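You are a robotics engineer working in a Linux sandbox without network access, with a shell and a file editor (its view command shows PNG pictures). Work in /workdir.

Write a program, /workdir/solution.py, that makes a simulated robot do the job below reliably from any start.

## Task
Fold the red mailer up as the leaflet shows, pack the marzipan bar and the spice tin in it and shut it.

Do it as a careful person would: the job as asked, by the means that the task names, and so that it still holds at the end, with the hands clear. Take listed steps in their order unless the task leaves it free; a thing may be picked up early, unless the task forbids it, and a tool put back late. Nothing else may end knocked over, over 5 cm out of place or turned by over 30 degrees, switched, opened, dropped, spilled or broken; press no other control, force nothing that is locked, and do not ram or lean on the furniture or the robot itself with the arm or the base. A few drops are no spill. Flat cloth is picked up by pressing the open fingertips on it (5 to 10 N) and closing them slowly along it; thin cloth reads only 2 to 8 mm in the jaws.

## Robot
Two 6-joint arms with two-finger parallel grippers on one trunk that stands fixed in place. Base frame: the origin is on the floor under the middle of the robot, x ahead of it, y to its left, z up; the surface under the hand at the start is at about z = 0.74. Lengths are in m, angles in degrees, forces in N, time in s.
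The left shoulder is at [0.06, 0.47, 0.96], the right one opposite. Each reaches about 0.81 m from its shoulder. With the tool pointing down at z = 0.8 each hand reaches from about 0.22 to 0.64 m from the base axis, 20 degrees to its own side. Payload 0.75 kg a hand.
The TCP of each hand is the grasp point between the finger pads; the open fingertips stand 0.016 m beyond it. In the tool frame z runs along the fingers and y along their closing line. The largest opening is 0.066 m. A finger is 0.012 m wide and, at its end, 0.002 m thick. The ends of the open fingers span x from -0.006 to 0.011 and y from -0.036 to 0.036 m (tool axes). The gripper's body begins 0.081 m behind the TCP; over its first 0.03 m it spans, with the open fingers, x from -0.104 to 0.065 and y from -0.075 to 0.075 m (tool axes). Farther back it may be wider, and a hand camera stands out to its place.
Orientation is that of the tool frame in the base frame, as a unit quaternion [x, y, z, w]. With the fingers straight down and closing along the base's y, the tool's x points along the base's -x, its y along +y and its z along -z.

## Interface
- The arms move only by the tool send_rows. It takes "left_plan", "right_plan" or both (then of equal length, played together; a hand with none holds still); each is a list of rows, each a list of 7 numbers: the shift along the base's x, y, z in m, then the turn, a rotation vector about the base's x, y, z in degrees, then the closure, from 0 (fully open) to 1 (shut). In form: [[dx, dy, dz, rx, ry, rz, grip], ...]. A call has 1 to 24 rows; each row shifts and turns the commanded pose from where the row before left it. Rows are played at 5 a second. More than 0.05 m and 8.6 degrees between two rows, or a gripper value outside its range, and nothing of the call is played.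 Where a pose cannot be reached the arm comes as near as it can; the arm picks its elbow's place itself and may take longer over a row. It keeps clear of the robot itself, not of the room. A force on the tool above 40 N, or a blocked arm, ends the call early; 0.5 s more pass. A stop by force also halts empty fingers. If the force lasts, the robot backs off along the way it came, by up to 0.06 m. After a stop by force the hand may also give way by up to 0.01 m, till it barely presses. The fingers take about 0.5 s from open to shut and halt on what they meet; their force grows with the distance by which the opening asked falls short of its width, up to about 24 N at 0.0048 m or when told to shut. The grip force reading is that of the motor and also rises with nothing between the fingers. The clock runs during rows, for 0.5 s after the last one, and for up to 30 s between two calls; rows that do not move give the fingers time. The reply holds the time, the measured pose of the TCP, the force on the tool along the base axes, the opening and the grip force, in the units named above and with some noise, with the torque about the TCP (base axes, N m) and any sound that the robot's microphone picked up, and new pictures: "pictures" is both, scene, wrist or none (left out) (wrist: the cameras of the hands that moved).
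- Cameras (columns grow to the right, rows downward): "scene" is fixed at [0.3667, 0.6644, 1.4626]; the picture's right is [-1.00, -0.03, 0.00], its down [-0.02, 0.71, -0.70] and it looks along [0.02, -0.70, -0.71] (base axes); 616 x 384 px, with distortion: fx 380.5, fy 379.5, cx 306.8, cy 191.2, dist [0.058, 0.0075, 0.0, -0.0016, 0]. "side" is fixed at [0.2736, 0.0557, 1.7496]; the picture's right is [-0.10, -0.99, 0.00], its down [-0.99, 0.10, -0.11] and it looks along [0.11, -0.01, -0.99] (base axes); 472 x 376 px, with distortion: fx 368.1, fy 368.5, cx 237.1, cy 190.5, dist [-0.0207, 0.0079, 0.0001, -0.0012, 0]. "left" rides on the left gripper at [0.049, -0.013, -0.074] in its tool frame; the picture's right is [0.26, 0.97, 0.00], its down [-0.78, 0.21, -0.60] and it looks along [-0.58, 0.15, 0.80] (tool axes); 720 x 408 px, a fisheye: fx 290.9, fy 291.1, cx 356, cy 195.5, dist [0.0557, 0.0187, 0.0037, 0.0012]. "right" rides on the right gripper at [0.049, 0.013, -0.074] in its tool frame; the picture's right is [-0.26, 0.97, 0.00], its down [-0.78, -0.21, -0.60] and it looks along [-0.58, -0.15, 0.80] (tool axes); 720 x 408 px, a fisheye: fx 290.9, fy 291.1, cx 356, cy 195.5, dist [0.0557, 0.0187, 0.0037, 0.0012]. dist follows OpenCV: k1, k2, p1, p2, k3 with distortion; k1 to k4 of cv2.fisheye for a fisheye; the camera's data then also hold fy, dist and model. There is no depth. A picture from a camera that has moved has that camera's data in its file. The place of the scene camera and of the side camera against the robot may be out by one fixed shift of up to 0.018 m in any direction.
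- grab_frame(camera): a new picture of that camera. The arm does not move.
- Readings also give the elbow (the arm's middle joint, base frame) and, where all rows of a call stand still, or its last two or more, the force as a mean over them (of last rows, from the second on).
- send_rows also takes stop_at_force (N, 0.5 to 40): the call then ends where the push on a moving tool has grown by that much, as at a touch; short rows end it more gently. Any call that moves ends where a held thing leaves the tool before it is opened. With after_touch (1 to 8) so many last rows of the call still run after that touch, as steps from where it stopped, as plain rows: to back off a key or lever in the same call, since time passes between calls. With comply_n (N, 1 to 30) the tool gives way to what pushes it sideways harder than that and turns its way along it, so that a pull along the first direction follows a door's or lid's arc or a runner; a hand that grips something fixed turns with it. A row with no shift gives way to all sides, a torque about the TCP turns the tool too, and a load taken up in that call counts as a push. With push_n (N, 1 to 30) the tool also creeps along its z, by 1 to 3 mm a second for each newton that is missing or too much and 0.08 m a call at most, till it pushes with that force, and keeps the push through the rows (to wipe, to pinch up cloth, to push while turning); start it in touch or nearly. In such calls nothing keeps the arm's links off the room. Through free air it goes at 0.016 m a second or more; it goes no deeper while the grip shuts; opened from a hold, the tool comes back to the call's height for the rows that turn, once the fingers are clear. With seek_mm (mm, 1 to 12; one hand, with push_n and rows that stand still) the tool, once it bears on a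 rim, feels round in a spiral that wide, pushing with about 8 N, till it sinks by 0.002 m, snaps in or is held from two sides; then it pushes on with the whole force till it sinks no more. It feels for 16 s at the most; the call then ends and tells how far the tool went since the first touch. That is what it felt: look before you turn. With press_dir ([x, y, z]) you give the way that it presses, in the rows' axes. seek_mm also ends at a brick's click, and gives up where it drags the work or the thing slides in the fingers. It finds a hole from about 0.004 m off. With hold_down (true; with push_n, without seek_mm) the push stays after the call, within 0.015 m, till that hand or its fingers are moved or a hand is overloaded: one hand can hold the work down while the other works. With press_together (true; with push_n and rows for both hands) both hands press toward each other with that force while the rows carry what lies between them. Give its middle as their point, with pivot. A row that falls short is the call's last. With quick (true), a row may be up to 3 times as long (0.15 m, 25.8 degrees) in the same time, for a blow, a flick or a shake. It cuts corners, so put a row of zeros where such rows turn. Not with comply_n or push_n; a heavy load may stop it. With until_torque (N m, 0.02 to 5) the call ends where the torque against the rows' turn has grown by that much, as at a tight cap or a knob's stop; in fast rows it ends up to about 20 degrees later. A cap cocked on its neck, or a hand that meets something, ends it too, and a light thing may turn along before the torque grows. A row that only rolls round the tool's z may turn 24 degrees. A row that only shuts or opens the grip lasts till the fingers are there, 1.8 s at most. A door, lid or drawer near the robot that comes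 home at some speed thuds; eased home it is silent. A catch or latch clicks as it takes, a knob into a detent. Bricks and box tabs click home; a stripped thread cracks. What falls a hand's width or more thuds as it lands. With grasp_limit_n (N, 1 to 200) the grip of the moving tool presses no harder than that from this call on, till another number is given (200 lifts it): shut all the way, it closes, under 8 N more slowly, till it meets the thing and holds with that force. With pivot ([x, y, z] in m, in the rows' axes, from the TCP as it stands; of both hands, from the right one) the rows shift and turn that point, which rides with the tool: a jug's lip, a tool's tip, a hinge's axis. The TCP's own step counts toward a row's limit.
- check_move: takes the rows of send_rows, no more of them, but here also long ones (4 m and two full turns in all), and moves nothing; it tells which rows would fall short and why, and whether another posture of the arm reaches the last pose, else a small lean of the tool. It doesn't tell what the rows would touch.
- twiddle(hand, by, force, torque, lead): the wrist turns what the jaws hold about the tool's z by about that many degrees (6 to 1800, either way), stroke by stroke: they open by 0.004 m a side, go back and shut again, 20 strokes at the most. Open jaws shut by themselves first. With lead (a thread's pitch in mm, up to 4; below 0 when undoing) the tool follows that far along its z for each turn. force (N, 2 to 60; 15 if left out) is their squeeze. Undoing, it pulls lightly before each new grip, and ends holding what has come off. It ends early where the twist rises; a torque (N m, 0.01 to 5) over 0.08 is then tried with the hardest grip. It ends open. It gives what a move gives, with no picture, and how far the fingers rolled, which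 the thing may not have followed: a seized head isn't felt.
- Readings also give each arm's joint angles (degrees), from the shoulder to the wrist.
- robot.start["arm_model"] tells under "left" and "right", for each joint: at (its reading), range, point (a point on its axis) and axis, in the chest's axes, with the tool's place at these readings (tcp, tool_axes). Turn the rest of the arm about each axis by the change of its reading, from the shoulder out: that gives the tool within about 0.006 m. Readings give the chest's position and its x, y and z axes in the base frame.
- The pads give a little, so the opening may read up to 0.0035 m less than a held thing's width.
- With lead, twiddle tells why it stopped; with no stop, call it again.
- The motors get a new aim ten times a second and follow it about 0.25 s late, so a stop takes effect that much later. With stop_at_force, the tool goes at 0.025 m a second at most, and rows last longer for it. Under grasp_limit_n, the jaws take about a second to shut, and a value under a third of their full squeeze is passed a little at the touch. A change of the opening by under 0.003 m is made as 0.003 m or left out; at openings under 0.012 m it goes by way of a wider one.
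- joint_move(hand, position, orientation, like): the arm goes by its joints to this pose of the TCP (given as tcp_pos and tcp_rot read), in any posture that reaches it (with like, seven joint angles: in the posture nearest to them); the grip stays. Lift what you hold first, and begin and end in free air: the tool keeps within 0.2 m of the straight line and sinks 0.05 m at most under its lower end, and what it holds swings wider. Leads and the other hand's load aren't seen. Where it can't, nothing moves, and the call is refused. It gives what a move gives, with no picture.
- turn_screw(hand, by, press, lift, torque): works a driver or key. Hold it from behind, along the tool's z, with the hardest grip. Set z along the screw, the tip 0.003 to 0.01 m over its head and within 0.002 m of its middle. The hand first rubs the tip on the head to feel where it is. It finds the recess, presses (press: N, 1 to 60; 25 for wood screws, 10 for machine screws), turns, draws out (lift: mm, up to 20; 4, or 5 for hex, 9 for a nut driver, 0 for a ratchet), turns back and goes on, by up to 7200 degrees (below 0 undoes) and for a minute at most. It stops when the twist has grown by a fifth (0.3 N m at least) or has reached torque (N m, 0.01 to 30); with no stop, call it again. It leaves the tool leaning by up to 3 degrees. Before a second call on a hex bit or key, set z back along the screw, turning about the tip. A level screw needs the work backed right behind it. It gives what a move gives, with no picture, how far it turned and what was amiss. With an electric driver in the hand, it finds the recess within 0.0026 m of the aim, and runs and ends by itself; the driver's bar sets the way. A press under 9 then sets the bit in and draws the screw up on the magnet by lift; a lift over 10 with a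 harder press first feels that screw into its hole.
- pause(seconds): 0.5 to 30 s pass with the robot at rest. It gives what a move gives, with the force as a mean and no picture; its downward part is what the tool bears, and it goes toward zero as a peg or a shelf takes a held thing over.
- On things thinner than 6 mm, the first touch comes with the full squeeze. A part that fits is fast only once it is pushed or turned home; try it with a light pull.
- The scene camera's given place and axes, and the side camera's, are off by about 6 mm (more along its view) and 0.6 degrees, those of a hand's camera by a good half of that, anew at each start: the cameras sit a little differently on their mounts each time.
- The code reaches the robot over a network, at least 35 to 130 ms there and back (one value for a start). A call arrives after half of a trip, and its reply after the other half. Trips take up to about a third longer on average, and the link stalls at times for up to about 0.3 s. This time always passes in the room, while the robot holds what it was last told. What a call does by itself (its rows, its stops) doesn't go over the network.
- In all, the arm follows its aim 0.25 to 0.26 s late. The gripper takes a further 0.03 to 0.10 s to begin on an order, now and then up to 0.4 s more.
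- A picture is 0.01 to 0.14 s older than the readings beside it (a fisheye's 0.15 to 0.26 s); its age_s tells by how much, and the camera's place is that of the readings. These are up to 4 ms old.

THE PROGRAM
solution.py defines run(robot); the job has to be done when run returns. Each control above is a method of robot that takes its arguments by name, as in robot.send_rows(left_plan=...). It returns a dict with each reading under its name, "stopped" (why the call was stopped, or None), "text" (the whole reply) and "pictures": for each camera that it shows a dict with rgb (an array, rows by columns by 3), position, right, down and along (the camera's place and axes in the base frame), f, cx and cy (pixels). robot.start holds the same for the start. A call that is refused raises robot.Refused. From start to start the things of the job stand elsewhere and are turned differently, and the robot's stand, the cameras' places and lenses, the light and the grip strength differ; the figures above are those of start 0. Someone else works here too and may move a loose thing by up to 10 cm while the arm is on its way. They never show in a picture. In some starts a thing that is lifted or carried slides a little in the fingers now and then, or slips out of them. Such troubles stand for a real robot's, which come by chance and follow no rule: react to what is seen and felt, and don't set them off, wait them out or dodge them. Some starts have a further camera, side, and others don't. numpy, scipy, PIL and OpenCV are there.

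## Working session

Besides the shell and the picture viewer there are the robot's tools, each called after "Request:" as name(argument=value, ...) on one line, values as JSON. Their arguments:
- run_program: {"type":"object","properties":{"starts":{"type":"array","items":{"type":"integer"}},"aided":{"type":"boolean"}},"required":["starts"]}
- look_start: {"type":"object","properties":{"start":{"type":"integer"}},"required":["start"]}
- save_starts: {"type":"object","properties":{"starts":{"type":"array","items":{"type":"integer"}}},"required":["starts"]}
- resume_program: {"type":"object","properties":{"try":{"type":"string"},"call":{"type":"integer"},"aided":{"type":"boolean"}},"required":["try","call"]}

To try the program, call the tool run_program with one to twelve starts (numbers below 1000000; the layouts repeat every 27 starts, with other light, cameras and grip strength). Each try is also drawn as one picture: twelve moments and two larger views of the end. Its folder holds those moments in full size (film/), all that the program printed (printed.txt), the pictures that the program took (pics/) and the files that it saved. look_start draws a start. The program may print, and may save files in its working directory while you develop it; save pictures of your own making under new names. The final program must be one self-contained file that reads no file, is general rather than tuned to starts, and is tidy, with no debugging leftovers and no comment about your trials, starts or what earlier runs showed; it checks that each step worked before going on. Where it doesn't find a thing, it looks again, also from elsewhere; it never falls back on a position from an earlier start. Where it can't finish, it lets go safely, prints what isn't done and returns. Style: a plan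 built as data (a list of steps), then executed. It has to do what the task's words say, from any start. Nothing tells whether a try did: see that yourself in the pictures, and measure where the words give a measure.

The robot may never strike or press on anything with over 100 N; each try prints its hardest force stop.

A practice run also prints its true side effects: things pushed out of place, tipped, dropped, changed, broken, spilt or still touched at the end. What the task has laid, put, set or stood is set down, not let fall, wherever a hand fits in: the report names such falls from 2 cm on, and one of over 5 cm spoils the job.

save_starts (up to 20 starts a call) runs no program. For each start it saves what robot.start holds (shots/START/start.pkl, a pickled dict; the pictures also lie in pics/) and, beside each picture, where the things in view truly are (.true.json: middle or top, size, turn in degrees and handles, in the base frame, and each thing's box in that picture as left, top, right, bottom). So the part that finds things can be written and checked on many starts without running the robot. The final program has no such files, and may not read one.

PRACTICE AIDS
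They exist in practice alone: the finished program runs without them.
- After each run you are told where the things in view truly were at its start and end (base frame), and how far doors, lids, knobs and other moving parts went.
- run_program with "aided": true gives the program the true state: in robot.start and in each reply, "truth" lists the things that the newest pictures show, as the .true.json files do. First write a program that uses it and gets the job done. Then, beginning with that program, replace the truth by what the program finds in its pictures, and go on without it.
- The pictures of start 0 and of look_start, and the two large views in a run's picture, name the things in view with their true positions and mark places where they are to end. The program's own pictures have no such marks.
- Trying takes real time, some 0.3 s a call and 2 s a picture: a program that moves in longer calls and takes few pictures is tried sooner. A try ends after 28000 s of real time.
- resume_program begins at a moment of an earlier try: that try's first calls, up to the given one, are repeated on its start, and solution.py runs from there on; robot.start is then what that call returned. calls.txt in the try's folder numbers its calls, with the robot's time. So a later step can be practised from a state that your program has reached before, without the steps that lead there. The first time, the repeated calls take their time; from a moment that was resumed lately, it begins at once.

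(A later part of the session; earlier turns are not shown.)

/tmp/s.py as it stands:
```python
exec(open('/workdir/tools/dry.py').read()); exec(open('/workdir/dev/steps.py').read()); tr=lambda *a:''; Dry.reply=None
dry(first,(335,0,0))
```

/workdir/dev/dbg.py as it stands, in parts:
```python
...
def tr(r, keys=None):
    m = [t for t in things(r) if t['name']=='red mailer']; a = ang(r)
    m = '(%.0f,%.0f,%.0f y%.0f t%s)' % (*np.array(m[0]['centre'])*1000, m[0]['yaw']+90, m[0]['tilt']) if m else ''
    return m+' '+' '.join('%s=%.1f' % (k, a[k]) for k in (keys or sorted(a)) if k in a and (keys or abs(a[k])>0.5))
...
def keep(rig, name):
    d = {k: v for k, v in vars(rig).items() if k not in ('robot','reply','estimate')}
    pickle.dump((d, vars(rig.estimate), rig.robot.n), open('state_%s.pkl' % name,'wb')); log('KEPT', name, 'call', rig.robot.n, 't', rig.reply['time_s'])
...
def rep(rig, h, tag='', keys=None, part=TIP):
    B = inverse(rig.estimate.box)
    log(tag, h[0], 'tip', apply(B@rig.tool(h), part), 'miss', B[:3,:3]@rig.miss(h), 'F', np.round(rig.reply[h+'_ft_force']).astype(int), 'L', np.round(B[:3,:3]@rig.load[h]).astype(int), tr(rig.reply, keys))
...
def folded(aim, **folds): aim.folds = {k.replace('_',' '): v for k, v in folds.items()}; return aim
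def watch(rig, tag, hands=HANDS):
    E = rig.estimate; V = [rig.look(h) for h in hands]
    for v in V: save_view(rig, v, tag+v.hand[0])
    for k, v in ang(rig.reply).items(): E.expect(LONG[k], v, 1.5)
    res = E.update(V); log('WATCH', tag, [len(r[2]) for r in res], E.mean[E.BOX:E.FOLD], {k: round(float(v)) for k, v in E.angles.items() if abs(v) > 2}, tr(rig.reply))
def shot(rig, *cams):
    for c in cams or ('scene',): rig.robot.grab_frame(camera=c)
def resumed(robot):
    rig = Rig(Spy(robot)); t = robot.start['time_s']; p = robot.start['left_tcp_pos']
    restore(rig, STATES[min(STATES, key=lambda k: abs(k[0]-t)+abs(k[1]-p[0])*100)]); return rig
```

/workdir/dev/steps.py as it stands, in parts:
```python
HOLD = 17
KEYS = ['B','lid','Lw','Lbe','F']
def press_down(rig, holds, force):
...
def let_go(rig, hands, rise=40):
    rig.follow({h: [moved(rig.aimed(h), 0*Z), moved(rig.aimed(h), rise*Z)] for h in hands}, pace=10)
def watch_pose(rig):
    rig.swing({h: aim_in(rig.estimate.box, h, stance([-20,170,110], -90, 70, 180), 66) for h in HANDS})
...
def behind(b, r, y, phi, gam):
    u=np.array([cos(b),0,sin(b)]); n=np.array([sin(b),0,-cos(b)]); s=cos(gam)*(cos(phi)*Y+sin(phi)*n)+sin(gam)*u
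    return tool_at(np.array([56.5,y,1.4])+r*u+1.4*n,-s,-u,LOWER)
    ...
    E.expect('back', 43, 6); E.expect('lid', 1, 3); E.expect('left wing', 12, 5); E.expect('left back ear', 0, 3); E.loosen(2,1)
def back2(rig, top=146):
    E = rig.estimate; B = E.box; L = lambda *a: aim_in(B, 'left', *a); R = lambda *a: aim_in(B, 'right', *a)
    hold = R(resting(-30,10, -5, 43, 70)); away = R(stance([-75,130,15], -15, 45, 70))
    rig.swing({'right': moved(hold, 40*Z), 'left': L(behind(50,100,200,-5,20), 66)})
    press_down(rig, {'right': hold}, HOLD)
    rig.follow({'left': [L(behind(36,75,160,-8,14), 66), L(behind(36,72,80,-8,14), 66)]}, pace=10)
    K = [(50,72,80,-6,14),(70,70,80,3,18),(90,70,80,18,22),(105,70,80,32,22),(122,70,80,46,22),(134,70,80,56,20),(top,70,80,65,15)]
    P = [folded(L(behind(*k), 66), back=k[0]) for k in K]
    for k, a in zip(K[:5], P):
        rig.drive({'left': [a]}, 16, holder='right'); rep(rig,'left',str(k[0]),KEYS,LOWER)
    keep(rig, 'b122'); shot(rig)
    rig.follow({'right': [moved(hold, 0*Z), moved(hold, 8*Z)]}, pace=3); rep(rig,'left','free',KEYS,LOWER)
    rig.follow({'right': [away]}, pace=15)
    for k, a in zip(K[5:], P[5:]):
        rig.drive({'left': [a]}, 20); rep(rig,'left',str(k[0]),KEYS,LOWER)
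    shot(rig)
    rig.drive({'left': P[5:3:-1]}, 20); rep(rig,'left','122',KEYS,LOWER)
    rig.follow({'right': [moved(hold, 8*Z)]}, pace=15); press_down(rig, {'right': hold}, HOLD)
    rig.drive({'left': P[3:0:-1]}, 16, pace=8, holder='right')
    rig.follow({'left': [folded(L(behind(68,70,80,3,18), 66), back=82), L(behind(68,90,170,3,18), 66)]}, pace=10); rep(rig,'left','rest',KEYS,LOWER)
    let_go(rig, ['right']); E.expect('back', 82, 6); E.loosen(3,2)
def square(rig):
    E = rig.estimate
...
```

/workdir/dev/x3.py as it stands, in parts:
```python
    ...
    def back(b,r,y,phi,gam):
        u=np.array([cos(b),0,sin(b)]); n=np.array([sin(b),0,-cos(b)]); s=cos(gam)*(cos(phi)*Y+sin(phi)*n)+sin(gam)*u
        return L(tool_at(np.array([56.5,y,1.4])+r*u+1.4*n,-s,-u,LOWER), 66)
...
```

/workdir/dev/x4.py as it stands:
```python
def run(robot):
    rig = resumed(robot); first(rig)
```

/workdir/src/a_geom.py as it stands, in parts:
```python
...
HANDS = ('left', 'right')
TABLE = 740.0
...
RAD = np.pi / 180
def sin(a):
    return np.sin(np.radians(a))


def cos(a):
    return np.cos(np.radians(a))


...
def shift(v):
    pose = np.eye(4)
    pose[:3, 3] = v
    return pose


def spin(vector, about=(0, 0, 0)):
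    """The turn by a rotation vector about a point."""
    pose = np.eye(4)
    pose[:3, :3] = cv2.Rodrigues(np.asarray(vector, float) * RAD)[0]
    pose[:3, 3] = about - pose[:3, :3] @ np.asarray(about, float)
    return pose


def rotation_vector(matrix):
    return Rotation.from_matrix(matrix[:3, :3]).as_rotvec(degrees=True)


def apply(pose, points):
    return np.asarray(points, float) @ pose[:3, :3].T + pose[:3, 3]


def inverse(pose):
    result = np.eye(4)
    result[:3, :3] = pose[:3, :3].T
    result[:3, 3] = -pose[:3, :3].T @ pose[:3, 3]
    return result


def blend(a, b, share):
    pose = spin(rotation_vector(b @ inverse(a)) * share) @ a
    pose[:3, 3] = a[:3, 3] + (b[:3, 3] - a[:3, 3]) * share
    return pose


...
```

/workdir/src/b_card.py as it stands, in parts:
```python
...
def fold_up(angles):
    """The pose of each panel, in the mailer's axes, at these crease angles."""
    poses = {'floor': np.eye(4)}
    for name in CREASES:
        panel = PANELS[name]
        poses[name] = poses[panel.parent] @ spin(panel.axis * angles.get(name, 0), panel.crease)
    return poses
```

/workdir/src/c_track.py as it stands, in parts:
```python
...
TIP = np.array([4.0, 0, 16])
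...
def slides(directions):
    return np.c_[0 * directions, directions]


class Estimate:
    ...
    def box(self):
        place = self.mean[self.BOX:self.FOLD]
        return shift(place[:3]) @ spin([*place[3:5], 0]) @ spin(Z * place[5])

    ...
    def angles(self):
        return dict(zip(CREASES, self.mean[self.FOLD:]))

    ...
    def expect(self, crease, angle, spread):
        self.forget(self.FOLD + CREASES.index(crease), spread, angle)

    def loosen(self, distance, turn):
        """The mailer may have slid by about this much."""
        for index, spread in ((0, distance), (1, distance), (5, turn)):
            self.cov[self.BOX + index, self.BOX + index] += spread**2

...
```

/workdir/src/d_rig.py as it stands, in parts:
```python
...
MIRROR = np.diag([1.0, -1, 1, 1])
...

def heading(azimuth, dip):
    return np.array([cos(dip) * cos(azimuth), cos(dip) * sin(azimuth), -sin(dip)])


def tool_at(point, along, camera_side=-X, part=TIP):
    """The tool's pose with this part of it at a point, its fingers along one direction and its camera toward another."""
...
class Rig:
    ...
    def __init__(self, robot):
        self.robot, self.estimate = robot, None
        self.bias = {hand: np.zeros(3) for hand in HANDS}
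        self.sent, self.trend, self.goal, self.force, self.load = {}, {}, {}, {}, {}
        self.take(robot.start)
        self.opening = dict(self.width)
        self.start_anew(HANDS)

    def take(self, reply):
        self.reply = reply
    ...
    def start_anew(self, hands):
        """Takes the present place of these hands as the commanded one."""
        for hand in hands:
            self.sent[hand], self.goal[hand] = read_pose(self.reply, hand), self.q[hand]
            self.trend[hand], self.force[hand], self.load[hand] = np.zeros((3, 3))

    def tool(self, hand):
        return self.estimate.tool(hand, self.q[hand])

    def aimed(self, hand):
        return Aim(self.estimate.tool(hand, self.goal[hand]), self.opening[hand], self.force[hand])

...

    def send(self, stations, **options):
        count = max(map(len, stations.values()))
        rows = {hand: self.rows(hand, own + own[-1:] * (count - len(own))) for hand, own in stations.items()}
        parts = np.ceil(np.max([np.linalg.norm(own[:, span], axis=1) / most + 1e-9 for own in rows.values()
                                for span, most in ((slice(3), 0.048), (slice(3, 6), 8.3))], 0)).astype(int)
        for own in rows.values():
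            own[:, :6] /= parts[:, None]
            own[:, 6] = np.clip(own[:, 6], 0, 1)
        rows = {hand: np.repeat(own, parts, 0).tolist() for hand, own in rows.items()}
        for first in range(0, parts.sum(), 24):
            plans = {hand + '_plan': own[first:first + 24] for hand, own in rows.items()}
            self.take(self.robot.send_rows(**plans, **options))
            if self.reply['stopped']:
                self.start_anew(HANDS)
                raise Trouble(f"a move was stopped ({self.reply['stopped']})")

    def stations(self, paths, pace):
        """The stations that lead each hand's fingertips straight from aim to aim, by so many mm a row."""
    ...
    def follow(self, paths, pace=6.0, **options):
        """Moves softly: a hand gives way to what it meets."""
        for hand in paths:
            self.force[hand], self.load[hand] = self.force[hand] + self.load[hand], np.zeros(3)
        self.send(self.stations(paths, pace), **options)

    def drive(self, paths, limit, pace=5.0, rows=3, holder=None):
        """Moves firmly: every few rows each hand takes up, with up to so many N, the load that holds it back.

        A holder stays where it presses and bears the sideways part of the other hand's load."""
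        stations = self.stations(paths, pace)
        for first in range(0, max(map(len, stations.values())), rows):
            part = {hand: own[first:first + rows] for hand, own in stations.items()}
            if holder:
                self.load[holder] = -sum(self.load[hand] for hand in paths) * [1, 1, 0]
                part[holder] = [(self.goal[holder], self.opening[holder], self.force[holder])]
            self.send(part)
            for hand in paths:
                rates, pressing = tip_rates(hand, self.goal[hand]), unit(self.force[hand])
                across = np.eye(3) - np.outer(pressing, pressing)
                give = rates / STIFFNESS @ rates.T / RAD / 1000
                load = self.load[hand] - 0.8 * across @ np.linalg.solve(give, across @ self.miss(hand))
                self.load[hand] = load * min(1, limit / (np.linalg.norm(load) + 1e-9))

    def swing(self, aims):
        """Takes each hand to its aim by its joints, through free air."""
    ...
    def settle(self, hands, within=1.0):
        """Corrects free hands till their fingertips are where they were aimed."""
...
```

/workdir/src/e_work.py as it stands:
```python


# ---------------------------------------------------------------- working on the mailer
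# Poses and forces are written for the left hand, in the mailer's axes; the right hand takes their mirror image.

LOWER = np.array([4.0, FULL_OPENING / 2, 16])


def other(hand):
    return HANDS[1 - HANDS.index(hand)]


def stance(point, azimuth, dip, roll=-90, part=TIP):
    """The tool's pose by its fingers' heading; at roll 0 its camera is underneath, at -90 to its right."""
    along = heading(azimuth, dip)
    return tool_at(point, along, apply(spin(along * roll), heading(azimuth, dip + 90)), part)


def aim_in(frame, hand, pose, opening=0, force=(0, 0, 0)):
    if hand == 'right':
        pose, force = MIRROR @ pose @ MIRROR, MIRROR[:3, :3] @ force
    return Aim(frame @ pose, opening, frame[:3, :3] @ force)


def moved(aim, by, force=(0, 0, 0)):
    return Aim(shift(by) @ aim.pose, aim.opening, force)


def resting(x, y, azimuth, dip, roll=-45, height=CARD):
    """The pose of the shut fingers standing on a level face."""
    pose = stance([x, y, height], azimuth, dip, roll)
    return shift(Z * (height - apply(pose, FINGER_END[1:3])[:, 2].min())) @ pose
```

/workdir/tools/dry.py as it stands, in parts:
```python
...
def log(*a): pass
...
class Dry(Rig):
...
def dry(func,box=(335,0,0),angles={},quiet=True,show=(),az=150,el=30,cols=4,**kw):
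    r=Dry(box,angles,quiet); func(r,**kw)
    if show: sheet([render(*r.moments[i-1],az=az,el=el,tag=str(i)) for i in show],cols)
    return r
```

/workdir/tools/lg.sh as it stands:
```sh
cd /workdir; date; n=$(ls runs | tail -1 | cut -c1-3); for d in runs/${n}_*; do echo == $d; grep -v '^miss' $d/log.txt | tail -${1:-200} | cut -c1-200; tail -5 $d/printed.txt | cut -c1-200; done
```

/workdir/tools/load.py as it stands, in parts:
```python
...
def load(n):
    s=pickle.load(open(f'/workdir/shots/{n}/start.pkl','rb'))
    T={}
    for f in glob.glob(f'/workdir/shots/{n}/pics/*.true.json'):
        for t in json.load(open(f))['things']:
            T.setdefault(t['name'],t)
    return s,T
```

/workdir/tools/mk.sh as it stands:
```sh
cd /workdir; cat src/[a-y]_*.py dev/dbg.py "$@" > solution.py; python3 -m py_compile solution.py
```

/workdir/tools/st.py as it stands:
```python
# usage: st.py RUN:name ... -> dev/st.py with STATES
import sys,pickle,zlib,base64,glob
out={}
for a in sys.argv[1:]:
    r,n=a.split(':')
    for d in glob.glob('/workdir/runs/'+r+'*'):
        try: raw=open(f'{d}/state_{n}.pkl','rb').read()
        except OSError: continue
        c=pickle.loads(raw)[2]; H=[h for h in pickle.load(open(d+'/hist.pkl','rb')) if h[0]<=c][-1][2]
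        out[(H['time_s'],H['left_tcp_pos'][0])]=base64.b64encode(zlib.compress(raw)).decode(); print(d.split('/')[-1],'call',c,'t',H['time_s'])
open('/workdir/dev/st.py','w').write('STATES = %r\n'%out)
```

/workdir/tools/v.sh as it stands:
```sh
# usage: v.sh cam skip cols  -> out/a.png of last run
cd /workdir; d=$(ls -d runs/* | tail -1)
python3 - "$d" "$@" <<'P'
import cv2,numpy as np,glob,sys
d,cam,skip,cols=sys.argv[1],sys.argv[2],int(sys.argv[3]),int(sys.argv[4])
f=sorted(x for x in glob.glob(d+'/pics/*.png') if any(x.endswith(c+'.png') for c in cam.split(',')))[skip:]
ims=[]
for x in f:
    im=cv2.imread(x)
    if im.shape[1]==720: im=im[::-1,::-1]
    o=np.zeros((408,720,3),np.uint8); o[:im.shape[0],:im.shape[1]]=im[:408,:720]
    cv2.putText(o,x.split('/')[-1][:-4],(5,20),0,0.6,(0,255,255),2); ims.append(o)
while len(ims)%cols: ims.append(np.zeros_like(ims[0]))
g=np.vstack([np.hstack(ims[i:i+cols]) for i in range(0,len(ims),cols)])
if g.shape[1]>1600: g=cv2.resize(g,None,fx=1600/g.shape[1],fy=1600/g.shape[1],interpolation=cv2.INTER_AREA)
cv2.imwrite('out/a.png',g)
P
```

View /workdir/runs/019_start5/film.png

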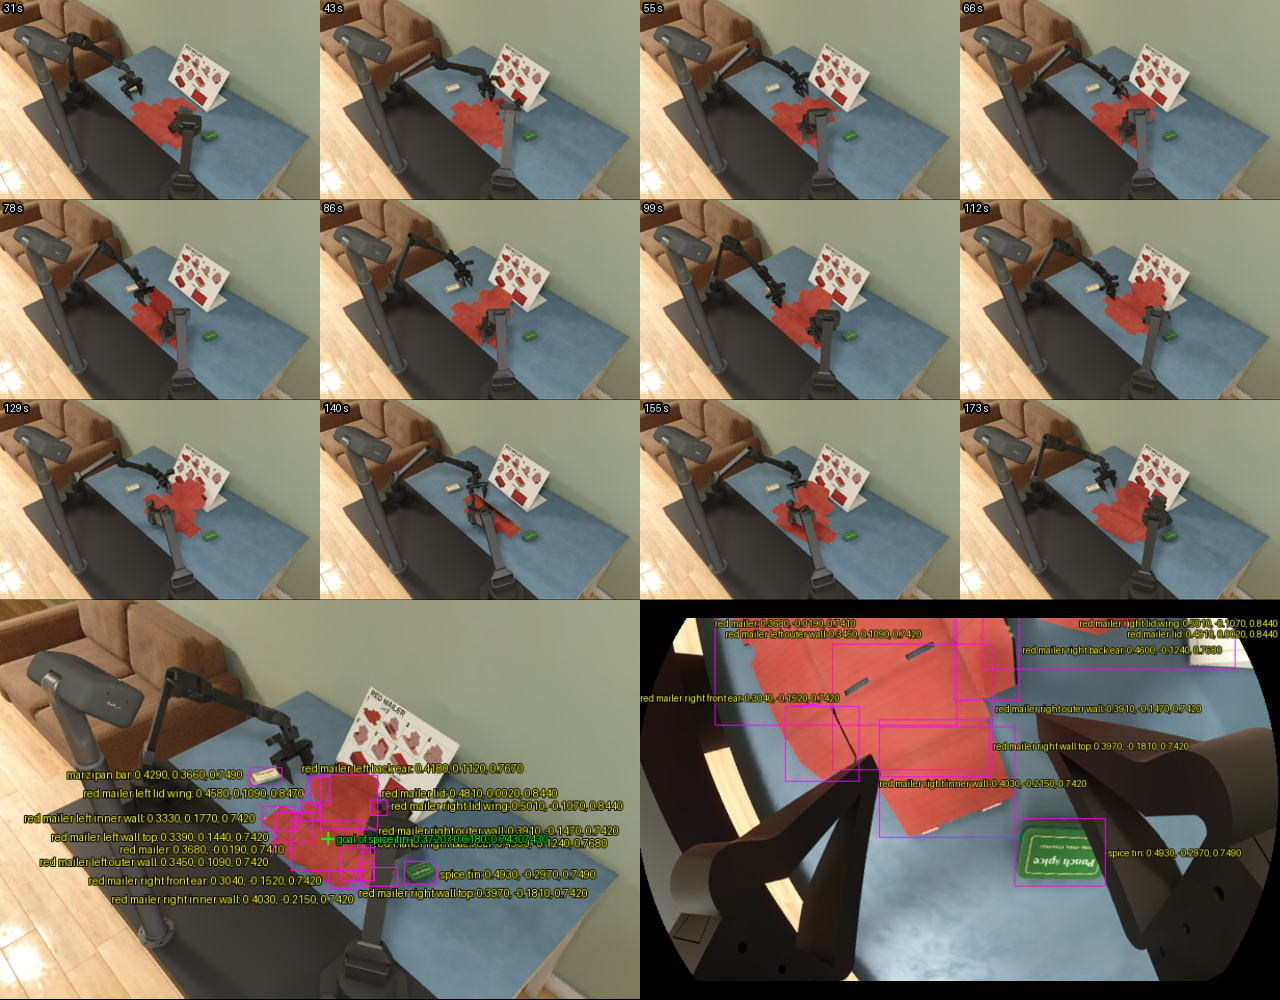

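```bash
cd /workdir; python3 - <<'E'
s=open('dev/steps.py').read()
a=s.index('def back2'); b=s.index('def square')
s=s[:a]+'''def back2(rig, top=148):
    E = rig.estimate; B = E.box; L = lambda *a: aim_in(B, 'left', *a); R = lambda *a: aim_in(B, 'right', *a)
    hold = R(resting(-42,-10, -5, 43, 75))
    rig.swing({'right': moved(hold, 40*Z), 'left': L(behind(50,100,200,-5,20), 66)})
    press_down(rig, {'right': hold}, HOLD)
    rig.follow({'left': [L(behind(32,72,160,-8,14), 66), L(behind(32,68,80,-8,14), 66)]}, pace=10)
    K = [(50,66,80,-6,14),(70,64,80,3,18),(90,62,80,18,22),(105,61,80,32,22),(122,60,80,46,22),(134,60,80,56,20),(top,60,80,65,15)]
    P = [folded(L(behind(*k), 66), back=k[0], lid=min(0,(132-k[0])*1.5)) for k in K]
    for k, a in zip(K, P):
        rig.drive({'left': [a]}, 16, holder='right', pace=7); rep(rig,'left',str(k[0]),KEYS,LOWER)
    shot(rig)
    rig.drive({'left': P[5:1:-1]}, 16, pace=10, holder='right')
    rig.follow({'left': [folded(L(behind(68,64,80,3,18), 66), back=82), L(behind(68,90,170,3,18), 66)]}, pace=10); rep(rig,'left','rest',KEYS,LOWER)
    let_go(rig, ['right']); E.expect('back', 82, 6); E.expect('lid', -6, 5); E.loosen(3,2)
'''+s[b:]
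open('dev/steps.py','w').write(s)
open('dev/x4.py','w').write('''def run(robot):
    rig = resumed(robot); back2(rig); watch_pose(rig); watch(rig, 'back'); keep(rig, 'back')
''')
E
python3 /tmp/s.py | tail -8; python3 tools/st.py 019:B;  bash tools/mk.sh dev/st.py dev/steps.py dev/x4.py
```

```text
54  | r 434 51 58 35 2 | l 434 51 -58 35 -2 | r:fing+/Rbaea=-1 r:fing-/Rbaea=0 l:fing+/Lbaea=0 l:fing-/Lbaea=-1 l:rail/Lwi=2
55  | r 434 51 58 35 2 | l 434 51 -58 35 -2 | r:fing+/Rbaea=-1 r:fing-/Rbaea=0 l:fing+/Lbaea=0 l:fing-/Lbaea=-1 l:rail/Lwi=2
56  | r 434 51 58 35 2 | l 434 51 -58 35 -2 | r:fing+/Rbaea=-1 r:fing-/Rbaea=0 l:fing+/Lbaea=0 l:fing-/Lbaea=-1 l:rail/Lwi=2
68  | r 515 66 -64 45 32 | l 571!! 81 -83 73 57 | 
69 back50 lid0 | r 515 66 -64 45 32 | l 535 72 -87 68 84 | l:fing+/back=-1 l:fing+/lid=0 l:fing+/Lbaea=0 l:fing+/Lwi=0
74 back134 lid-3 | r 515 66 -64 45 32 | l 531 63 -41 68 151 | r:rail/lid=-1 r:rail/tuck=-1
75 back148 lid-24 | r 515 66 -64 45 32 | l 524 60 -32 62 154 | r:rail/lid=1 r:rail/tuck=-1
76 back134 lid-3 | r 515 66 -64 45 32 | l 531 63 -41 68 151 | r:rail/lid=-1 r:rail/tuck=-1
019_start5 call 73 t 115.0
```

```bash
cd /workdir; sed -n '1,3p;70,75p' runs/019_start5/calls.txt | cut -c1-150; sed -i 's/L(behind(32,72,160,-8,14), 66), L(behind(32,68,80,-8,14), 66)/L(behind(32,68,160,-4,20), 66), L(behind(32,66,80,-6,16), 66)/' dev/steps.py;  python3 /tmp/s.py | tail -5; bash tools/mk.sh dev/st.py dev/steps.py dev/x4.py
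```

```text
1 2.4 s send_rows
2 2.5 s grab_frame
3 2.6 s grab_frame
70 111.8 s send_rows
71 115.0 s send_rows
72 115.2 s grab_frame
73 115.3 s grab_frame
74 120.8 s send_rows
75 123.1 s send_rows
68  | r 515 66 -64 45 32 | l 579!! 83 -81 76 55 | 
69 back50 lid0 | r 515 66 -64 45 32 | l 535 72 -87 68 84 | l:fing+/back=-1 l:fing+/lid=0 l:fing+/Lbaea=0 l:fing+/Lwi=0
74 back134 lid-3 | r 515 66 -64 45 32 | l 531 63 -41 68 151 | r:rail/lid=-1 r:rail/tuck=-1
75 back148 lid-24 | r 515 66 -64 45 32 | l 524 60 -32 62 154 | r:rail/lid=1 r:rail/tuck=-1
76 back134 lid-3 | r 515 66 -64 45 32 | l 531 63 -41 68 151 | r:rail/lid=-1 r:rail/tuck=-1
```

```bash
cd /workdir; sed -i 's/L(behind(32,68,160,-4,20), 66), L(behind(32,66,80,-6,16), 66)/L(behind(35,75,160,-8,14), 66), L(behind(35,72,80,-8,14), 66)/' dev/steps.py;  python3 /tmp/s.py | tail -5; bash tools/mk.sh dev/st.py dev/steps.py dev/x4.py
```

```text
68  | r 515 66 -64 45 32 | l 567!! 79 -83 72 60 | 
69 back50 lid0 | r 515 66 -64 45 32 | l 535 72 -87 68 84 | l:fing+/back=-1 l:fing+/lid=0 l:fing+/Lbaea=0 l:fing+/Lwi=0
74 back134 lid-3 | r 515 66 -64 45 32 | l 531 63 -41 68 151 | r:rail/lid=-1 r:rail/tuck=-1
75 back148 lid-24 | r 515 66 -64 45 32 | l 524 60 -32 62 154 | r:rail/lid=1 r:rail/tuck=-1
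76 back134 lid-3 | r 515 66 -64 45 32 | l 531 63 -41 68 151 | r:rail/lid=-1 r:rail/tuck=-1
```

Request:
resume_program(try="019_start5", call=73, aided=true)

```text
start 5: the program ran to its end; ended at 162 s after 28 calls; force stops 0; side effects: none; picture: runs/020_start5/film.png
truly, at the start (base frame, m): red mailer middle [0.318, -0.026, 0.741], turned -97.0 degrees; marzipan bar middle [0.429, 0.366, 0.749], turned -18.0 degrees; red mailer inside top [0.322, -0.026, 0.743], turned -97.0 degrees; spice tin middle [0.493, -0.297, 0.749], turned 163.0 degrees; red mailer left wall top middle [0.337, 0.138, 0.741], turned to 0.0 degrees (shut 90.0, open 0.0); red mailer left outer wall middle [0.333, 0.103, 0.741], turned to -0.0 degrees (shut 90.0, open 0.0); red mailer left inner wall middle [0.341, 0.172, 0.741], turned to 0.0 degrees (shut 90.0, open 0.0); red mailer left front ear middle [0.246, 0.104, 0.741], turned to -0.0 degrees (shut 90.0, open 0.0); red mailer left back ear middle [0.418, 0.083, 0.741], turned to 0.0 degrees (shut 90.0, open 0.0); red mailer front wall middle [0.231, -0.015, 0.741], turned to 0.0 degrees (shut 90.0, open 0.0); red mailer back wall middle [0.405, -0.036, 0.741], turned to -0.0 degrees (shut 90.0, open 0.0); red mailer left lid wing middle [0.504, 0.063, 0.741], turned to 0.0 degrees (shut 90.0, open 0.0); red mailer right outer wall middle [0.302, -0.155, 0.741], turned to -0.0 degrees (shut 90.0, open 0.0); red mailer right wall top middle [0.298, -0.189, 0.741], turned to 0.0 degrees (shut 90.0, open 0.0); red mailer right inner wall middle [0.294, -0.223, 0.741], turned to 0.0 degrees (shut 90.0, open 0.0); red mailer right back ear middle [0.389, -0.155, 0.741], turned to 0.0 degrees (shut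 90.0, open 0.0)
truly, at the end (base frame, m): red mailer middle [0.452, 0.003, 0.741], turned -91.0 degrees; marzipan bar middle [0.429, 0.366, 0.749], turned -18.0 degrees; red mailer inside top [0.456, 0.003, 0.743], turned -91.0 degrees; spice tin middle [0.493, -0.297, 0.749], turned 163.0 degrees; red mailer right inner wall middle [0.449, -0.196, 0.742], turned to -0.0 degrees (shut 90.0, open 0.0); red mailer right wall top middle [0.45, -0.162, 0.742], turned to 0.7 degrees (shut 90.0, open 0.0); red mailer left inner wall middle [0.455, 0.202, 0.742], turned to -0.0 degrees (shut 90.0, open 0.0); red mailer left wall top middle [0.454, 0.168, 0.742], turned to 0.5 degrees (shut 90.0, open 0.0); red mailer left lid wing middle [0.54, 0.112, 0.856], turned to 12.1 degrees (shut 90.0, open 0.0); red mailer right lid wing middle [0.542, -0.108, 0.855], turned to 0.2 degrees (shut 90.0, open 0.0); red mailer right outer wall middle [0.45, -0.127, 0.742], turned to 0.0 degrees (shut 90.0, open 0.0); red mailer left outer wall middle [0.454, 0.133, 0.742], turned to 0.0 degrees (shut 90.0, open 0.0); red mailer right back ear middle [0.516, -0.118, 0.77], turned to -1.3 degrees (shut 90.0, open 0.0); red mailer left back ear middle [0.52, 0.122, 0.77], turned to -1.3 degrees (shut 90.0, open 0.0); red mailer right front ear middle [0.364, -0.116, 0.742], turned to 0.1 degrees (shut 90.0, open 0.0); red mailer left front ear middle [0.367, 0.124, 0.742], turned to 0.1 degrees (shut 90.0, open 0.0)
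truly, parts that move: red mailer left wall top turns from 90 (shut) to 0 (open) degrees: 0 at the start, 0 to 0.6 on the way, 0.5 at the end; red mailer left outer wall turns from 90 (shut) to 0 (open) degrees: -0 at the start, -0 to -0 on the way, 0 at the end; red mailer left inner wall turns from 90 (shut) to 0 (open) degrees: 0 at the start, 0 to 0 on the way, -0 at the end; red mailer left front ear turns from 90 (shut) to 0 (open) degrees: -0 at the start, -0 to 0.1 on the way, 0.1 at the end; red mailer left back ear turns from 90 (shut) to 0 (open) degrees: 0 at the start, -7.5 to 0 on the way, -1.3 at the end; red mailer front wall turns from 90 (shut) to 0 (open) degrees: 0 at the start, 0 to 0.3 on the way, 0.3 at the end; red mailer back wall turns from 90 (shut) to 0 (open) degrees: -0 at the start, -0 to 138.6 on the way, 73.1 at the end; red mailer left lid wing turns from 90 (shut) to 0 (open) degrees: 0 at the start, 0 to 31.4 on the way, 12.1 at the end
```

```bash
cd /workdir; bash tools/lg.sh; bash tools/v.sh scene,left,right 0 2
```

```text
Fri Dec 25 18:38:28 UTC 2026
== runs/020_start5
50 l tip [99.8 82.2 47.3] miss [0.2 2.4 -3.3] F [17 -4 -11] L [1 -1 2] (452,3,741 y-1 t0) B=49.9 lid=-0.6 Lw=12.1 Lbe=0.0 F=0.3
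70 l tip [81.3 80.9 61.6] miss [1.9 0.9 1.3] F [15 -4 -10] L [-2 0 2] (452,3,741 y-1 t0) B=69.7 lid=-0.4 Lw=12.1 Lbe=0.0 F=0.3
90 l tip [59.2 81.0 65.1] miss [1.4 1.2 2.3] F [2 -1 -7] L [-3 0 1] (452,3,742 y-1 t0) B=89.7 lid=-0.1 Lw=12.1 Lbe=0.0 F=0.3
105 l tip [41.3 79.8 60.4] miss [-0.8 0.0 0.4] F [-7 4 5] L [-2 -1 -1] (452,3,741 y-1 t0) B=107.0 lid=0.1 Lw=12.1 Lbe=0.0 F=0.3
122 l tip [25.5 79.7 52.7] miss [-0.6 -0.2 0.5] F [17 -6 -7] L [-1 -2 -1] (452,3,741 y-1 t0) B=123.8 lid=0.2 Lw=12.1 Lbe=0.0 F=0.3
134 l tip [18.0 79.3 47.7] miss [1.7 -0.7 2.6] F [14 -6 -3] L [-1 -2 -2] (452,3,741 y-1 t0) B=132.7 lid=-1.4 Lw=12.1 Lbe=0.0 F=0.3
148 l tip [16.0 79.1 46.1] miss [8.7 -1.2 11.7] F [16 -7 2] L [-2 -2 -8] (452,3,741 y-1 t0) B=136.0 lid=-6.8 Lw=12.1 Lbe=-2.2 F=0.3
rest l tip [92.0 170.8 82.7] miss [0.8 0.8 -0.8] F [13 -2 -8] L [0 0 0] (452,3,741 y-1 t0) B=73.1 lid=-0.3 Lw=12.1 Lbe=-1.3 F=0.3
WATCH back [86, 97] [451.7 0.8 740.0 -0.0 0.0 -1.1] {'back': 75, 'lid': -6, 'left wing': 12} (452,3,741 y-1 t0) Lbe=-1.3 Lw=12.1 Rbe=-1.3 Rt=0.7
KEPT back call 101 t 161.4
```

```bash
cd /workdir
python3 - <<'E'
s=open('src/d_rig.py').read()
s=s.replace("self.robot, self.estimate = robot, None","self.robot, self.estimate, self.holder = robot, None, None")
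s=s.replace('''    def send(self, stations, **options):
''','''    def send(self, stations, **options):
        """Plays the stations; a holder stays where it presses and bears the other hand's sideways push."""
        holder = self.holder
        if holder and holder not in stations:
            stations[holder] = [(self.goal[holder], self.opening[holder],
                                 self.force[holder] * Z - (force + self.load[other(holder)]) * [1, 1, 0])
                                for _, _, force in stations[other(holder)]]
''')
s=s.replace('''    def drive(self, paths, limit, pace=5.0, rows=3, holder=None):
        """Moves firmly: every few rows each hand takes up, with up to so many N, the load that holds it back.

        A holder stays where it presses and bears the sideways part of the other hand's load."""
''','''    def drive(self, paths, limit, pace=5.0, rows=3):
        """Moves firmly: every few rows each hand takes up, with up to so many N, the load that holds it back."""
''')
s=s.replace('''            part = {hand: own[first:first + rows] for hand, own in stations.items()}
            if holder:
                self.load[holder] = -sum(self.load[hand] for hand in paths) * [1, 1, 0]
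                part[holder] = [(self.goal[holder], self.opening[holder], self.force[holder])]
            self.send(part)
''','''            self.send({hand: own[first:first + rows] for hand, own in stations.items()})
''')
s=s.replace('''def heading(azimuth''','''def other(hand):
    return HANDS[1 - HANDS.index(hand)]


def heading(azimuth''')
s=s.replace('''                self.start_anew(HANDS)
                raise''','''                self.start_anew(HANDS)
                self.holder = None
                raise''')
open('src/d_rig.py','w').write(s)
s=open('src/e_work.py').read()
s=s.replace('''def other(hand):
    return HANDS[1 - HANDS.index(hand)]


''','')
open('src/e_work.py','w').write(s)
E
cat > dev/steps.py <<'E'
HOLD = 17
KEYS = ['B','lid','Lw','Lbe','F']
def lower(opening): return np.array([4, opening/2, 16.])
def upper(opening): return np.array([4, -opening/2, 16.])
def on(panel, x, y, z=0, **angles): return apply(fold_up({k.replace('_',' '): v for k, v in angles.items()})[panel], [x,y,z])
def press_down(rig, holds, force):
    rig.follow({h: [moved(a, 5*Z), a]+[moved(a, 0*Z, -force*s*Z) for s in (0.3,0.55,0.8,1)] for h, a in holds.items()}, pace=8)
def hold(rig, hand, aim, force=HOLD):
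    press_down(rig, {hand: aim}, force); rig.holder = hand
def let_go(rig, hands, rise=40):
    rig.holder = None
    rig.follow({h: [moved(rig.aimed(h), 0*Z), moved(rig.aimed(h), rise*Z)] for h in hands}, pace=10)
def watch_pose(rig):
    rig.swing({h: aim_in(rig.estimate.box, h, stance([-20,170,110], -90, 70, 180), 66) for h in HANDS})
def drag(rig, goal, frame, spot):
    E = rig.estimate; B = E.box
    down = {h: aim_in(frame, h, spot) for h in HANDS}
    rig.swing({h: moved(a, 40*Z) for h, a in down.items()})
    press_down(rig, down, 5)
    tips = {h: apply(inverse(B)@down[h].pose, TIP) for h in HANDS}
    rig.drive({h: [moved(down[h], apply(blend(B, goal, s), tips[h])-apply(B, tips[h]), -5*Z) for s in (0.25,0.5,0.75,1,1,1,1)] for h in HANDS}, 5, pace=7, rows=4)
    for h in HANDS: rep(rig, h, 'drag', ['B'])
    E.mean[E.BOX:E.BOX+2] = goal[:2,3]; E.mean[E.BOX+5] = rotation_vector(goal)[2]; E.loosen(5, 2)
    let_go(rig, HANDS)
def lift_edge(rig, hand, hinge, width, spot, keys, dip=76, push=6.5, most=48, force=HOLD):
    """hinge: frame whose y points from the crease to the edge"""
    B = rig.estimate.box
    at = lambda y, z, f=(0,0,0), d=dip: aim_in(B, hand, hinge@stance([0,y,z], -90, d, part=LOWER), 66, hinge[:3,:3]@f)
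    def tip():
        pose = inverse(B)@rig.tool(hand)
        return apply(inverse(hinge)@(pose if hand == 'left' else MIRROR@pose@MIRROR), LOWER)
    rig.swing({other(hand): moved(spot, 70*Z), hand: at(width+8, 50)})
    hold(rig, other(hand), spot, force)
    rig.follow({hand: [at(width+3.5, 6)]}, pace=10); rig.settle([hand])
    rig.follow({hand: [at(width+3, 0.5), at(width+3, 0.5, (0,0,-3))]}, pace=3)
    z0 = tip()[2]; log('down', tip())
    rig.follow({hand: [at(width, z0, (0,-push,-1.5))]*2}, pace=1)
    r = tip()[1]; log('push', tip(), tr(rig.reply, keys))
    arc = lambda a, r, f, d=dip: at(r*cos(a), z0+r*sin(a), (0,-f*cos(a),-f*sin(a)), d)
    rig.follow({hand: [arc(a, r, push) for a in np.linspace(0,most,8)]}, pace=6)
    t = tip()-z0*Z; a = np.arctan2(t[2],t[1])/RAD; log('arc', tip(), 'r %.1f a %.1f' % (np.hypot(t[1],t[2])-r, a), tr(rig.reply, keys))
    rig.follow({hand: [arc(a*.7,r,3), arc(a*.6,r+10,0)]}, pace=6)
    return z0+1
def behind(b, r, y, phi, gam):
    u=np.array([cos(b),0,sin(b)]); n=np.array([sin(b),0,-cos(b)]); s=cos(gam)*(cos(phi)*Y+sin(phi)*n)+sin(gam)*u
    return tool_at(np.array([56.5,y,1.4])+r*u+1.4*n,-s,-u,LOWER)
def back1(rig):
    E = rig.estimate; B = E.box; L = lambda *a: aim_in(B, 'left', *a); R = lambda *a: aim_in(B, 'right', *a)
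    spot = R(resting(175,45, -60, 55, -65))
    z0 = lift_edge(rig, 'left', shift([186,87,0]), 52.2, spot, ['Lw'], force=12)
    rig.follow({'left': [L(stance([186,149,z0+11], -90, 35, part=LOWER), 66), L(stance([186,143,z0+3], -90, 35, part=LOWER), 66)]}); rig.settle(['left'])
    spot = R(resting(-20,45, -76, 44, -110))
    let_go(rig, ['right'], 25); rig.follow({'right': [moved(spot, 25*Z)]}, pace=15); hold(rig, 'right', spot)
    K = [(3,125,112,-35,0),(8,110,84,-32,0),(20,88,80,-25,5),(45,80,80,-10,12),(70,78,80,3,18),(90,76,80,12,20)]
    P = [folded(L(behind(*k), 66), back=k[0], left_wing=max(12,-k[3])) for k in K]
    rig.drive({'left': [folded(L(stance([186,128,z0+2.5], -90, 35, part=LOWER), 66), left_wing=15)]}, 4, pace=3); rep(rig,'left','under',KEYS,LOWER)
    rig.drive({'left': P}, 10, pace=7); rep(rig,'left','top',KEYS,LOWER)
    rig.drive({'left': [P[-2], P[-3]]}, 10, pace=10)
    rig.follow({'left': [folded(L(behind(36,80,80,-10,12), 66), back=45), L(behind(36,80,160,-10,12), 66), L(behind(60,120,200,-10,30), 66)]}, pace=10); rep(rig,'left','rest',KEYS,LOWER)
    let_go(rig, ['right'])
    E.expect('back', 39, 6); E.expect('lid', 1, 3); E.expect('left wing', 12, 5); E.expect('left back ear', 0, 3); E.loosen(2,1)
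def back2(rig, top=151):
    E = rig.estimate; B = E.box; L = lambda *a: aim_in(B, 'left', *a); R = lambda *a: aim_in(B, 'right', *a)
    spot = R(resting(-38,-10, -5, 43, 75))
    rig.swing({'right': moved(spot, 40*Z), 'left': L(behind(50,100,200,-5,20), 66)})
    hold(rig, 'right', spot)
    rig.follow({'left': [L(behind(36,78,160,-8,14), 66), L(behind(36,74,80,-8,14), 66)]}, pace=10)
    K = [(52,68,80,-6,14),(70,64,80,3,18),(90,62,80,18,22),(105,61,80,32,22),(124,60,80,46,22),(136,60,80,56,20),(top,60,80,65,15)]
    P = [folded(L(behind(*k), 66), back=k[0]) for k in K]
    rig.drive({'left': P[:5]}, 16, pace=7); rep(rig,'left','124',KEYS,LOWER)
    rig.drive({'left': P[3::-1]}, 16, pace=12); rep(rig,'left','off',KEYS,LOWER)
    spot = R(resting(-110,-25, -5, 43, 75))
    let_go(rig, ['right'], 12); rig.follow({'right': [moved(spot, 12*Z)]}, pace=15); hold(rig, 'right', spot, 14)
    for k, a in zip(K[1:], P[1:]):
        rig.drive({'left': [a]}, 16, pace=7); rep(rig,'left',str(k[0]),KEYS,LOWER)
    rig.drive({'left': P[-1:]}, 16); rep(rig,'left','top',KEYS,LOWER)
    rig.drive({'left': P[5:1:-1]}, 16, pace=12)
    rig.follow({'left': [folded(L(behind(70,64,80,3,18), 66), back=84), L(behind(70,90,170,3,18), 66)]}, pace=10); rep(rig,'left','rest',KEYS,LOWER)
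    let_go(rig, ['right']); E.expect('back', 84, 6); E.expect('lid', 0, 3); E.loosen(2,1)
def front(rig, y=-30, top=152):
    E = rig.estimate; B = E.box; L = lambda *a: aim_in(B, 'left', *a); R = lambda *a: aim_in(B, 'right', *a)
    keys = ['F','B','Lfe','Rfe']
    spot = R(resting(22,82, -90, 45, 110))
    z0 = lift_edge(rig, 'left', shift([-56.5,y,0])@spin(Z*90), 62.6, spot, keys, push=7.5)
    at = lambda p, dip, w=44: L(stance(p, -10, dip, part=lower(w)), w)
    rig.follow({'left': [at([-129,y,z0+11], 42), at([-123,y,z0+3], 42)]}); rig.settle(['left']); rep(rig,'left','off',keys,lower(44))
    rig.drive({'left': [folded(at([-112,y,z0+2.5], 42), front=10)]}, 4, pace=3); rep(rig,'left','under',keys,lower(44))
    K = [(20,54,42),(45,52,42),(70,52,45),(95,52,50),(120,52,58),(140,52,62),(top,52,65)]
    P = [folded(at(on('front', -56.5-r, y, front=b), dip), front=b) for b, r, dip in K]
    for k, a in zip(K, P):
        rig.drive({'left': [a]}, 16, pace=6); rep(rig,'left',str(k[0]),keys,lower(44))
    rig.drive({'left': P[-1:]}, 16); rep(rig,'left','top',keys,lower(44)); shot(rig)
    rig.drive({'left': P[5:2:-1]}, 16, pace=12)
    rig.follow({'left': [folded(at(on('front', -108.5, y, front=72), 45), front=85), moved(at(on('front', -108.5, y, front=72), 45), [-20,0,50])]}, pace=10); rep(rig,'left','rest',keys,lower(44))
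    let_go(rig, ['right'], 70); E.expect('front', 85, 6); E.loosen(2,1)
def square(rig):
    E = rig.estimate
    drag(rig, shift([335,0,TABLE]), shift(E.box[:3,3]), resting(40,85, -70, 55, -65)); watch_pose(rig); watch(rig, 'A'); keep(rig, 'A')
def first(rig):
    E = rig.estimate
    back1(rig); watch_pose(rig); watch(rig, 'half'); keep(rig, 'half')
    drag(rig, shift([460,0,TABLE]), E.box, resting(-28,130, -90, 55, -110)); watch_pose(rig); watch(rig, 'B'); keep(rig, 'B')
def walls(rig):
    back2(rig); watch_pose(rig); watch(rig, 'back'); keep(rig, 'back')
    front(rig); watch_pose(rig); watch(rig, 'walls'); keep(rig, 'walls')
E
cat > tools/s.py <<'E'
exec(open('/workdir/tools/dry.py').read()); exec(open('/workdir/dev/steps.py').read()); tr=lambda *a:''; Dry.reply=None
W=dict(front=85,back=85); W['left wing']=12
EARS=dict(W,**{f'{s} {e} ear':92 for s in HANDS for e in ('front','back')})
RIGHT=dict(EARS,**{f'right {e}':90 for e in ('outer','top','inner','front ear','back ear')}); BOTH=dict(RIGHT,front=90,back=88,**{f'left {e}':90 for e in ('outer','top','inner','front ear','back ear')})
exec(sys.argv[1])
E
python3 tools/s.py "dry(walls,(452,0,0),{'back':39,'left wing':12})"
```

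```text
10 back52 | r 514 66 -64 45 33 | l 525 70 -89 67 88 | l:fing+/back=0 l:fing+/lid=0 l:fing+/Lwi=0
18 back52 | r 514 66 -64 45 33 | l 525 70 -89 67 88 | l:fing+/back=0 l:fing+/lid=0 l:fing+/Lwi=0
19  | r 514 66 -64 45 33 | l 525 70 -89 67 88 | l:fing+/back=0 l:fing+/lid=0 l:fing+/Lwi=0
20  | r 512 64 -63 46 32 | l 525 70 -89 67 88 | l:fing+/back=0 l:fing+/lid=0 l:fing+/Lwi=0
21  | r 504 63 -62 51 37 | l 525 70 -89 67 88 | r:rail/platform=-13 r:wrist/platform=0 l:fing+/back=0 l:fing+/lid=0 l:fing+/Lwi=0
22  | r 505 64 -62 50 38 | l 525 70 -89 67 88 | r:rail/platform=-13 r:wrist/platform=-4 l:fing+/back=0 l:fing+/lid=0 l:fing+/Lwi=0
23  | r 505 64 -63 50 39 | l 525 70 -89 67 88 | r:rail/platform=-13 r:wrist/platform=-5 l:fing+/back=0 l:fing+/lid=0 l:fing+/Lwi=0
24  | r 505 64 -63 50 39 | l 525 70 -89 67 88 | r:rail/platform=-13 r:wrist/platform=-5 l:fing+/back=0 l:fing+/lid=0 l:fing+/Lwi=0
25  | r 505 64 -63 50 39 | l 525 70 -89 67 88 | r:rail/platform=-13 r:wrist/platform=-5 l:fing+/back=0 l:fing+/lid=0 l:fing+/Lwi=0
26  | r 505 64 -63 50 39 | l 525 70 -89 67 88 | r:rail/platform=-13 r:wrist/platform=-5 l:fing+/back=0 l:fing+/lid=0 l:fing+/Lwi=0
27  | r 505 64 -63 50 39 | l 525 70 -89 67 88 | r:rail/platform=-13 r:wrist/platform=-5 l:fing+/back=0 l:fing+/lid=0 l:fing+/Lwi=0
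28 back70 | r 505 64 -63 50 39 | l 516 68 -85 70 108 | r:rail/platform=-13 r:wrist/platform=-5
29 back90 | r 505 64 -63 50 39 | l 521 67 -74 73 125 | r:rail/platform=-13 r:wrist/platform=-5
30 back105 | r 505 64 -63 50 39 | l 530 67 -64 75 137 | r:rail/platform=-13 r:wrist/platform=-5
31 back124 | r 505 64 -63 50 39 | l 521 63 -51 68 149 | r:rail/platform=-13 r:wrist/platform=-5
32 back136 | r 505 64 -63 50 39 | l 518 60 -41 64 153 | r:rail/platform=-13 r:wrist/platform=-5
33 back151 | r 505 64 -63 50 39 | l 508 58 -32 57 156 | r:rail/platform=-13 r:rail/tuck=-1 r:wrist/platform=-5
34 back151 | r 505 64 -63 50 39 | l 508 58 -32 57 156 | r:rail/platform=-13 r:rail/tuck=-1 r:wrist/platform=-5
35 back136 | r 505 64 -63 50 39 | l 518 60 -41 64 153 | r:rail/platform=-13 r:wrist/platform=-5
36 back124 | r 505 64 -63 50 39 | l 521 63 -51 68 149 | r:rail/platform=-13 r:wrist/platform=-5
37 back105 | r 505 64 -63 50 39 | l 530 67 -64 75 137 | r:rail/platform=-13 r:wrist/platform=-5
38 back90 | r 505 64 -63 50 39 | l 521 67 -74 73 125 | r:rail/platform=-13 r:wrist/platform=-5
39 back84 | r 505 64 -63 50 39 | l 516 68 -85 70 108 | r:rail/platform=-13 r:wrist/platform=-5
40  | r 505 64 -63 50 39 | l 496 62 -79 77 110 | r:rail/platform=-13 r:wrist/platform=-5
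41  | r 505 64 -63 50 39 | l 496 62 -79 77 110 | r:rail/platform=-13 r:wrist/platform=-5
42  | r 501 59 -60 52 34 | l 496 62 -79 77 110 | r:rail/platform=-13
44  | r 472 51 61 44 146 | l 555 61 13 65 -158 | r:eye/Rwi=-1
66  | r 476 60 69 41 135 | l 488 59 66 47 156 | l:rail/platform=-19
67  | r 476 60 69 41 135 | l 490 60 67 46 155 | l:rail/platform=-13 l:wrist/platform=3
68 front10 | r 476 60 69 41 135 | l 493 61 67 46 157 | l:rail/platform=-2
69 front20 | r 476 60 69 41 135 | l 493 59 66 46 159 | l:rail/platform=2
70 front45 | r 476 60 69 41 135 | l 496 57 64 46 163 | l:fing+/front=0
71 front70 | r 476 60 69 41 135 | l 506!! 57 57 45 172 | 
72 front95 | r 476 60 69 41 135 | l 523!! 58 47 46 -174 | 
75 front152 | r 476 60 69 41 135 | l 575 70 21 57 -146 | hands:/=12
76 front152 | r 476 60 69 41 135 | l 575 70 21 57 -146 | hands:/=12
79 front95 | r 476 60 69 41 135 | l 523!! 58 47 46 -174 | 
80 front85 | r 476 60 69 41 135 | l 506!! 57 57 45 172 | 
81  | r 476 60 69 41 135 | l 502!! 50 53 50 177 | 
82  | r 476 60 69 41 135 | l 502!! 50 53 50 177 | 
83  | r 472 51 61 44 146 | l 502!! 50 53 50 177 | r:eye/Rwi=-1
```

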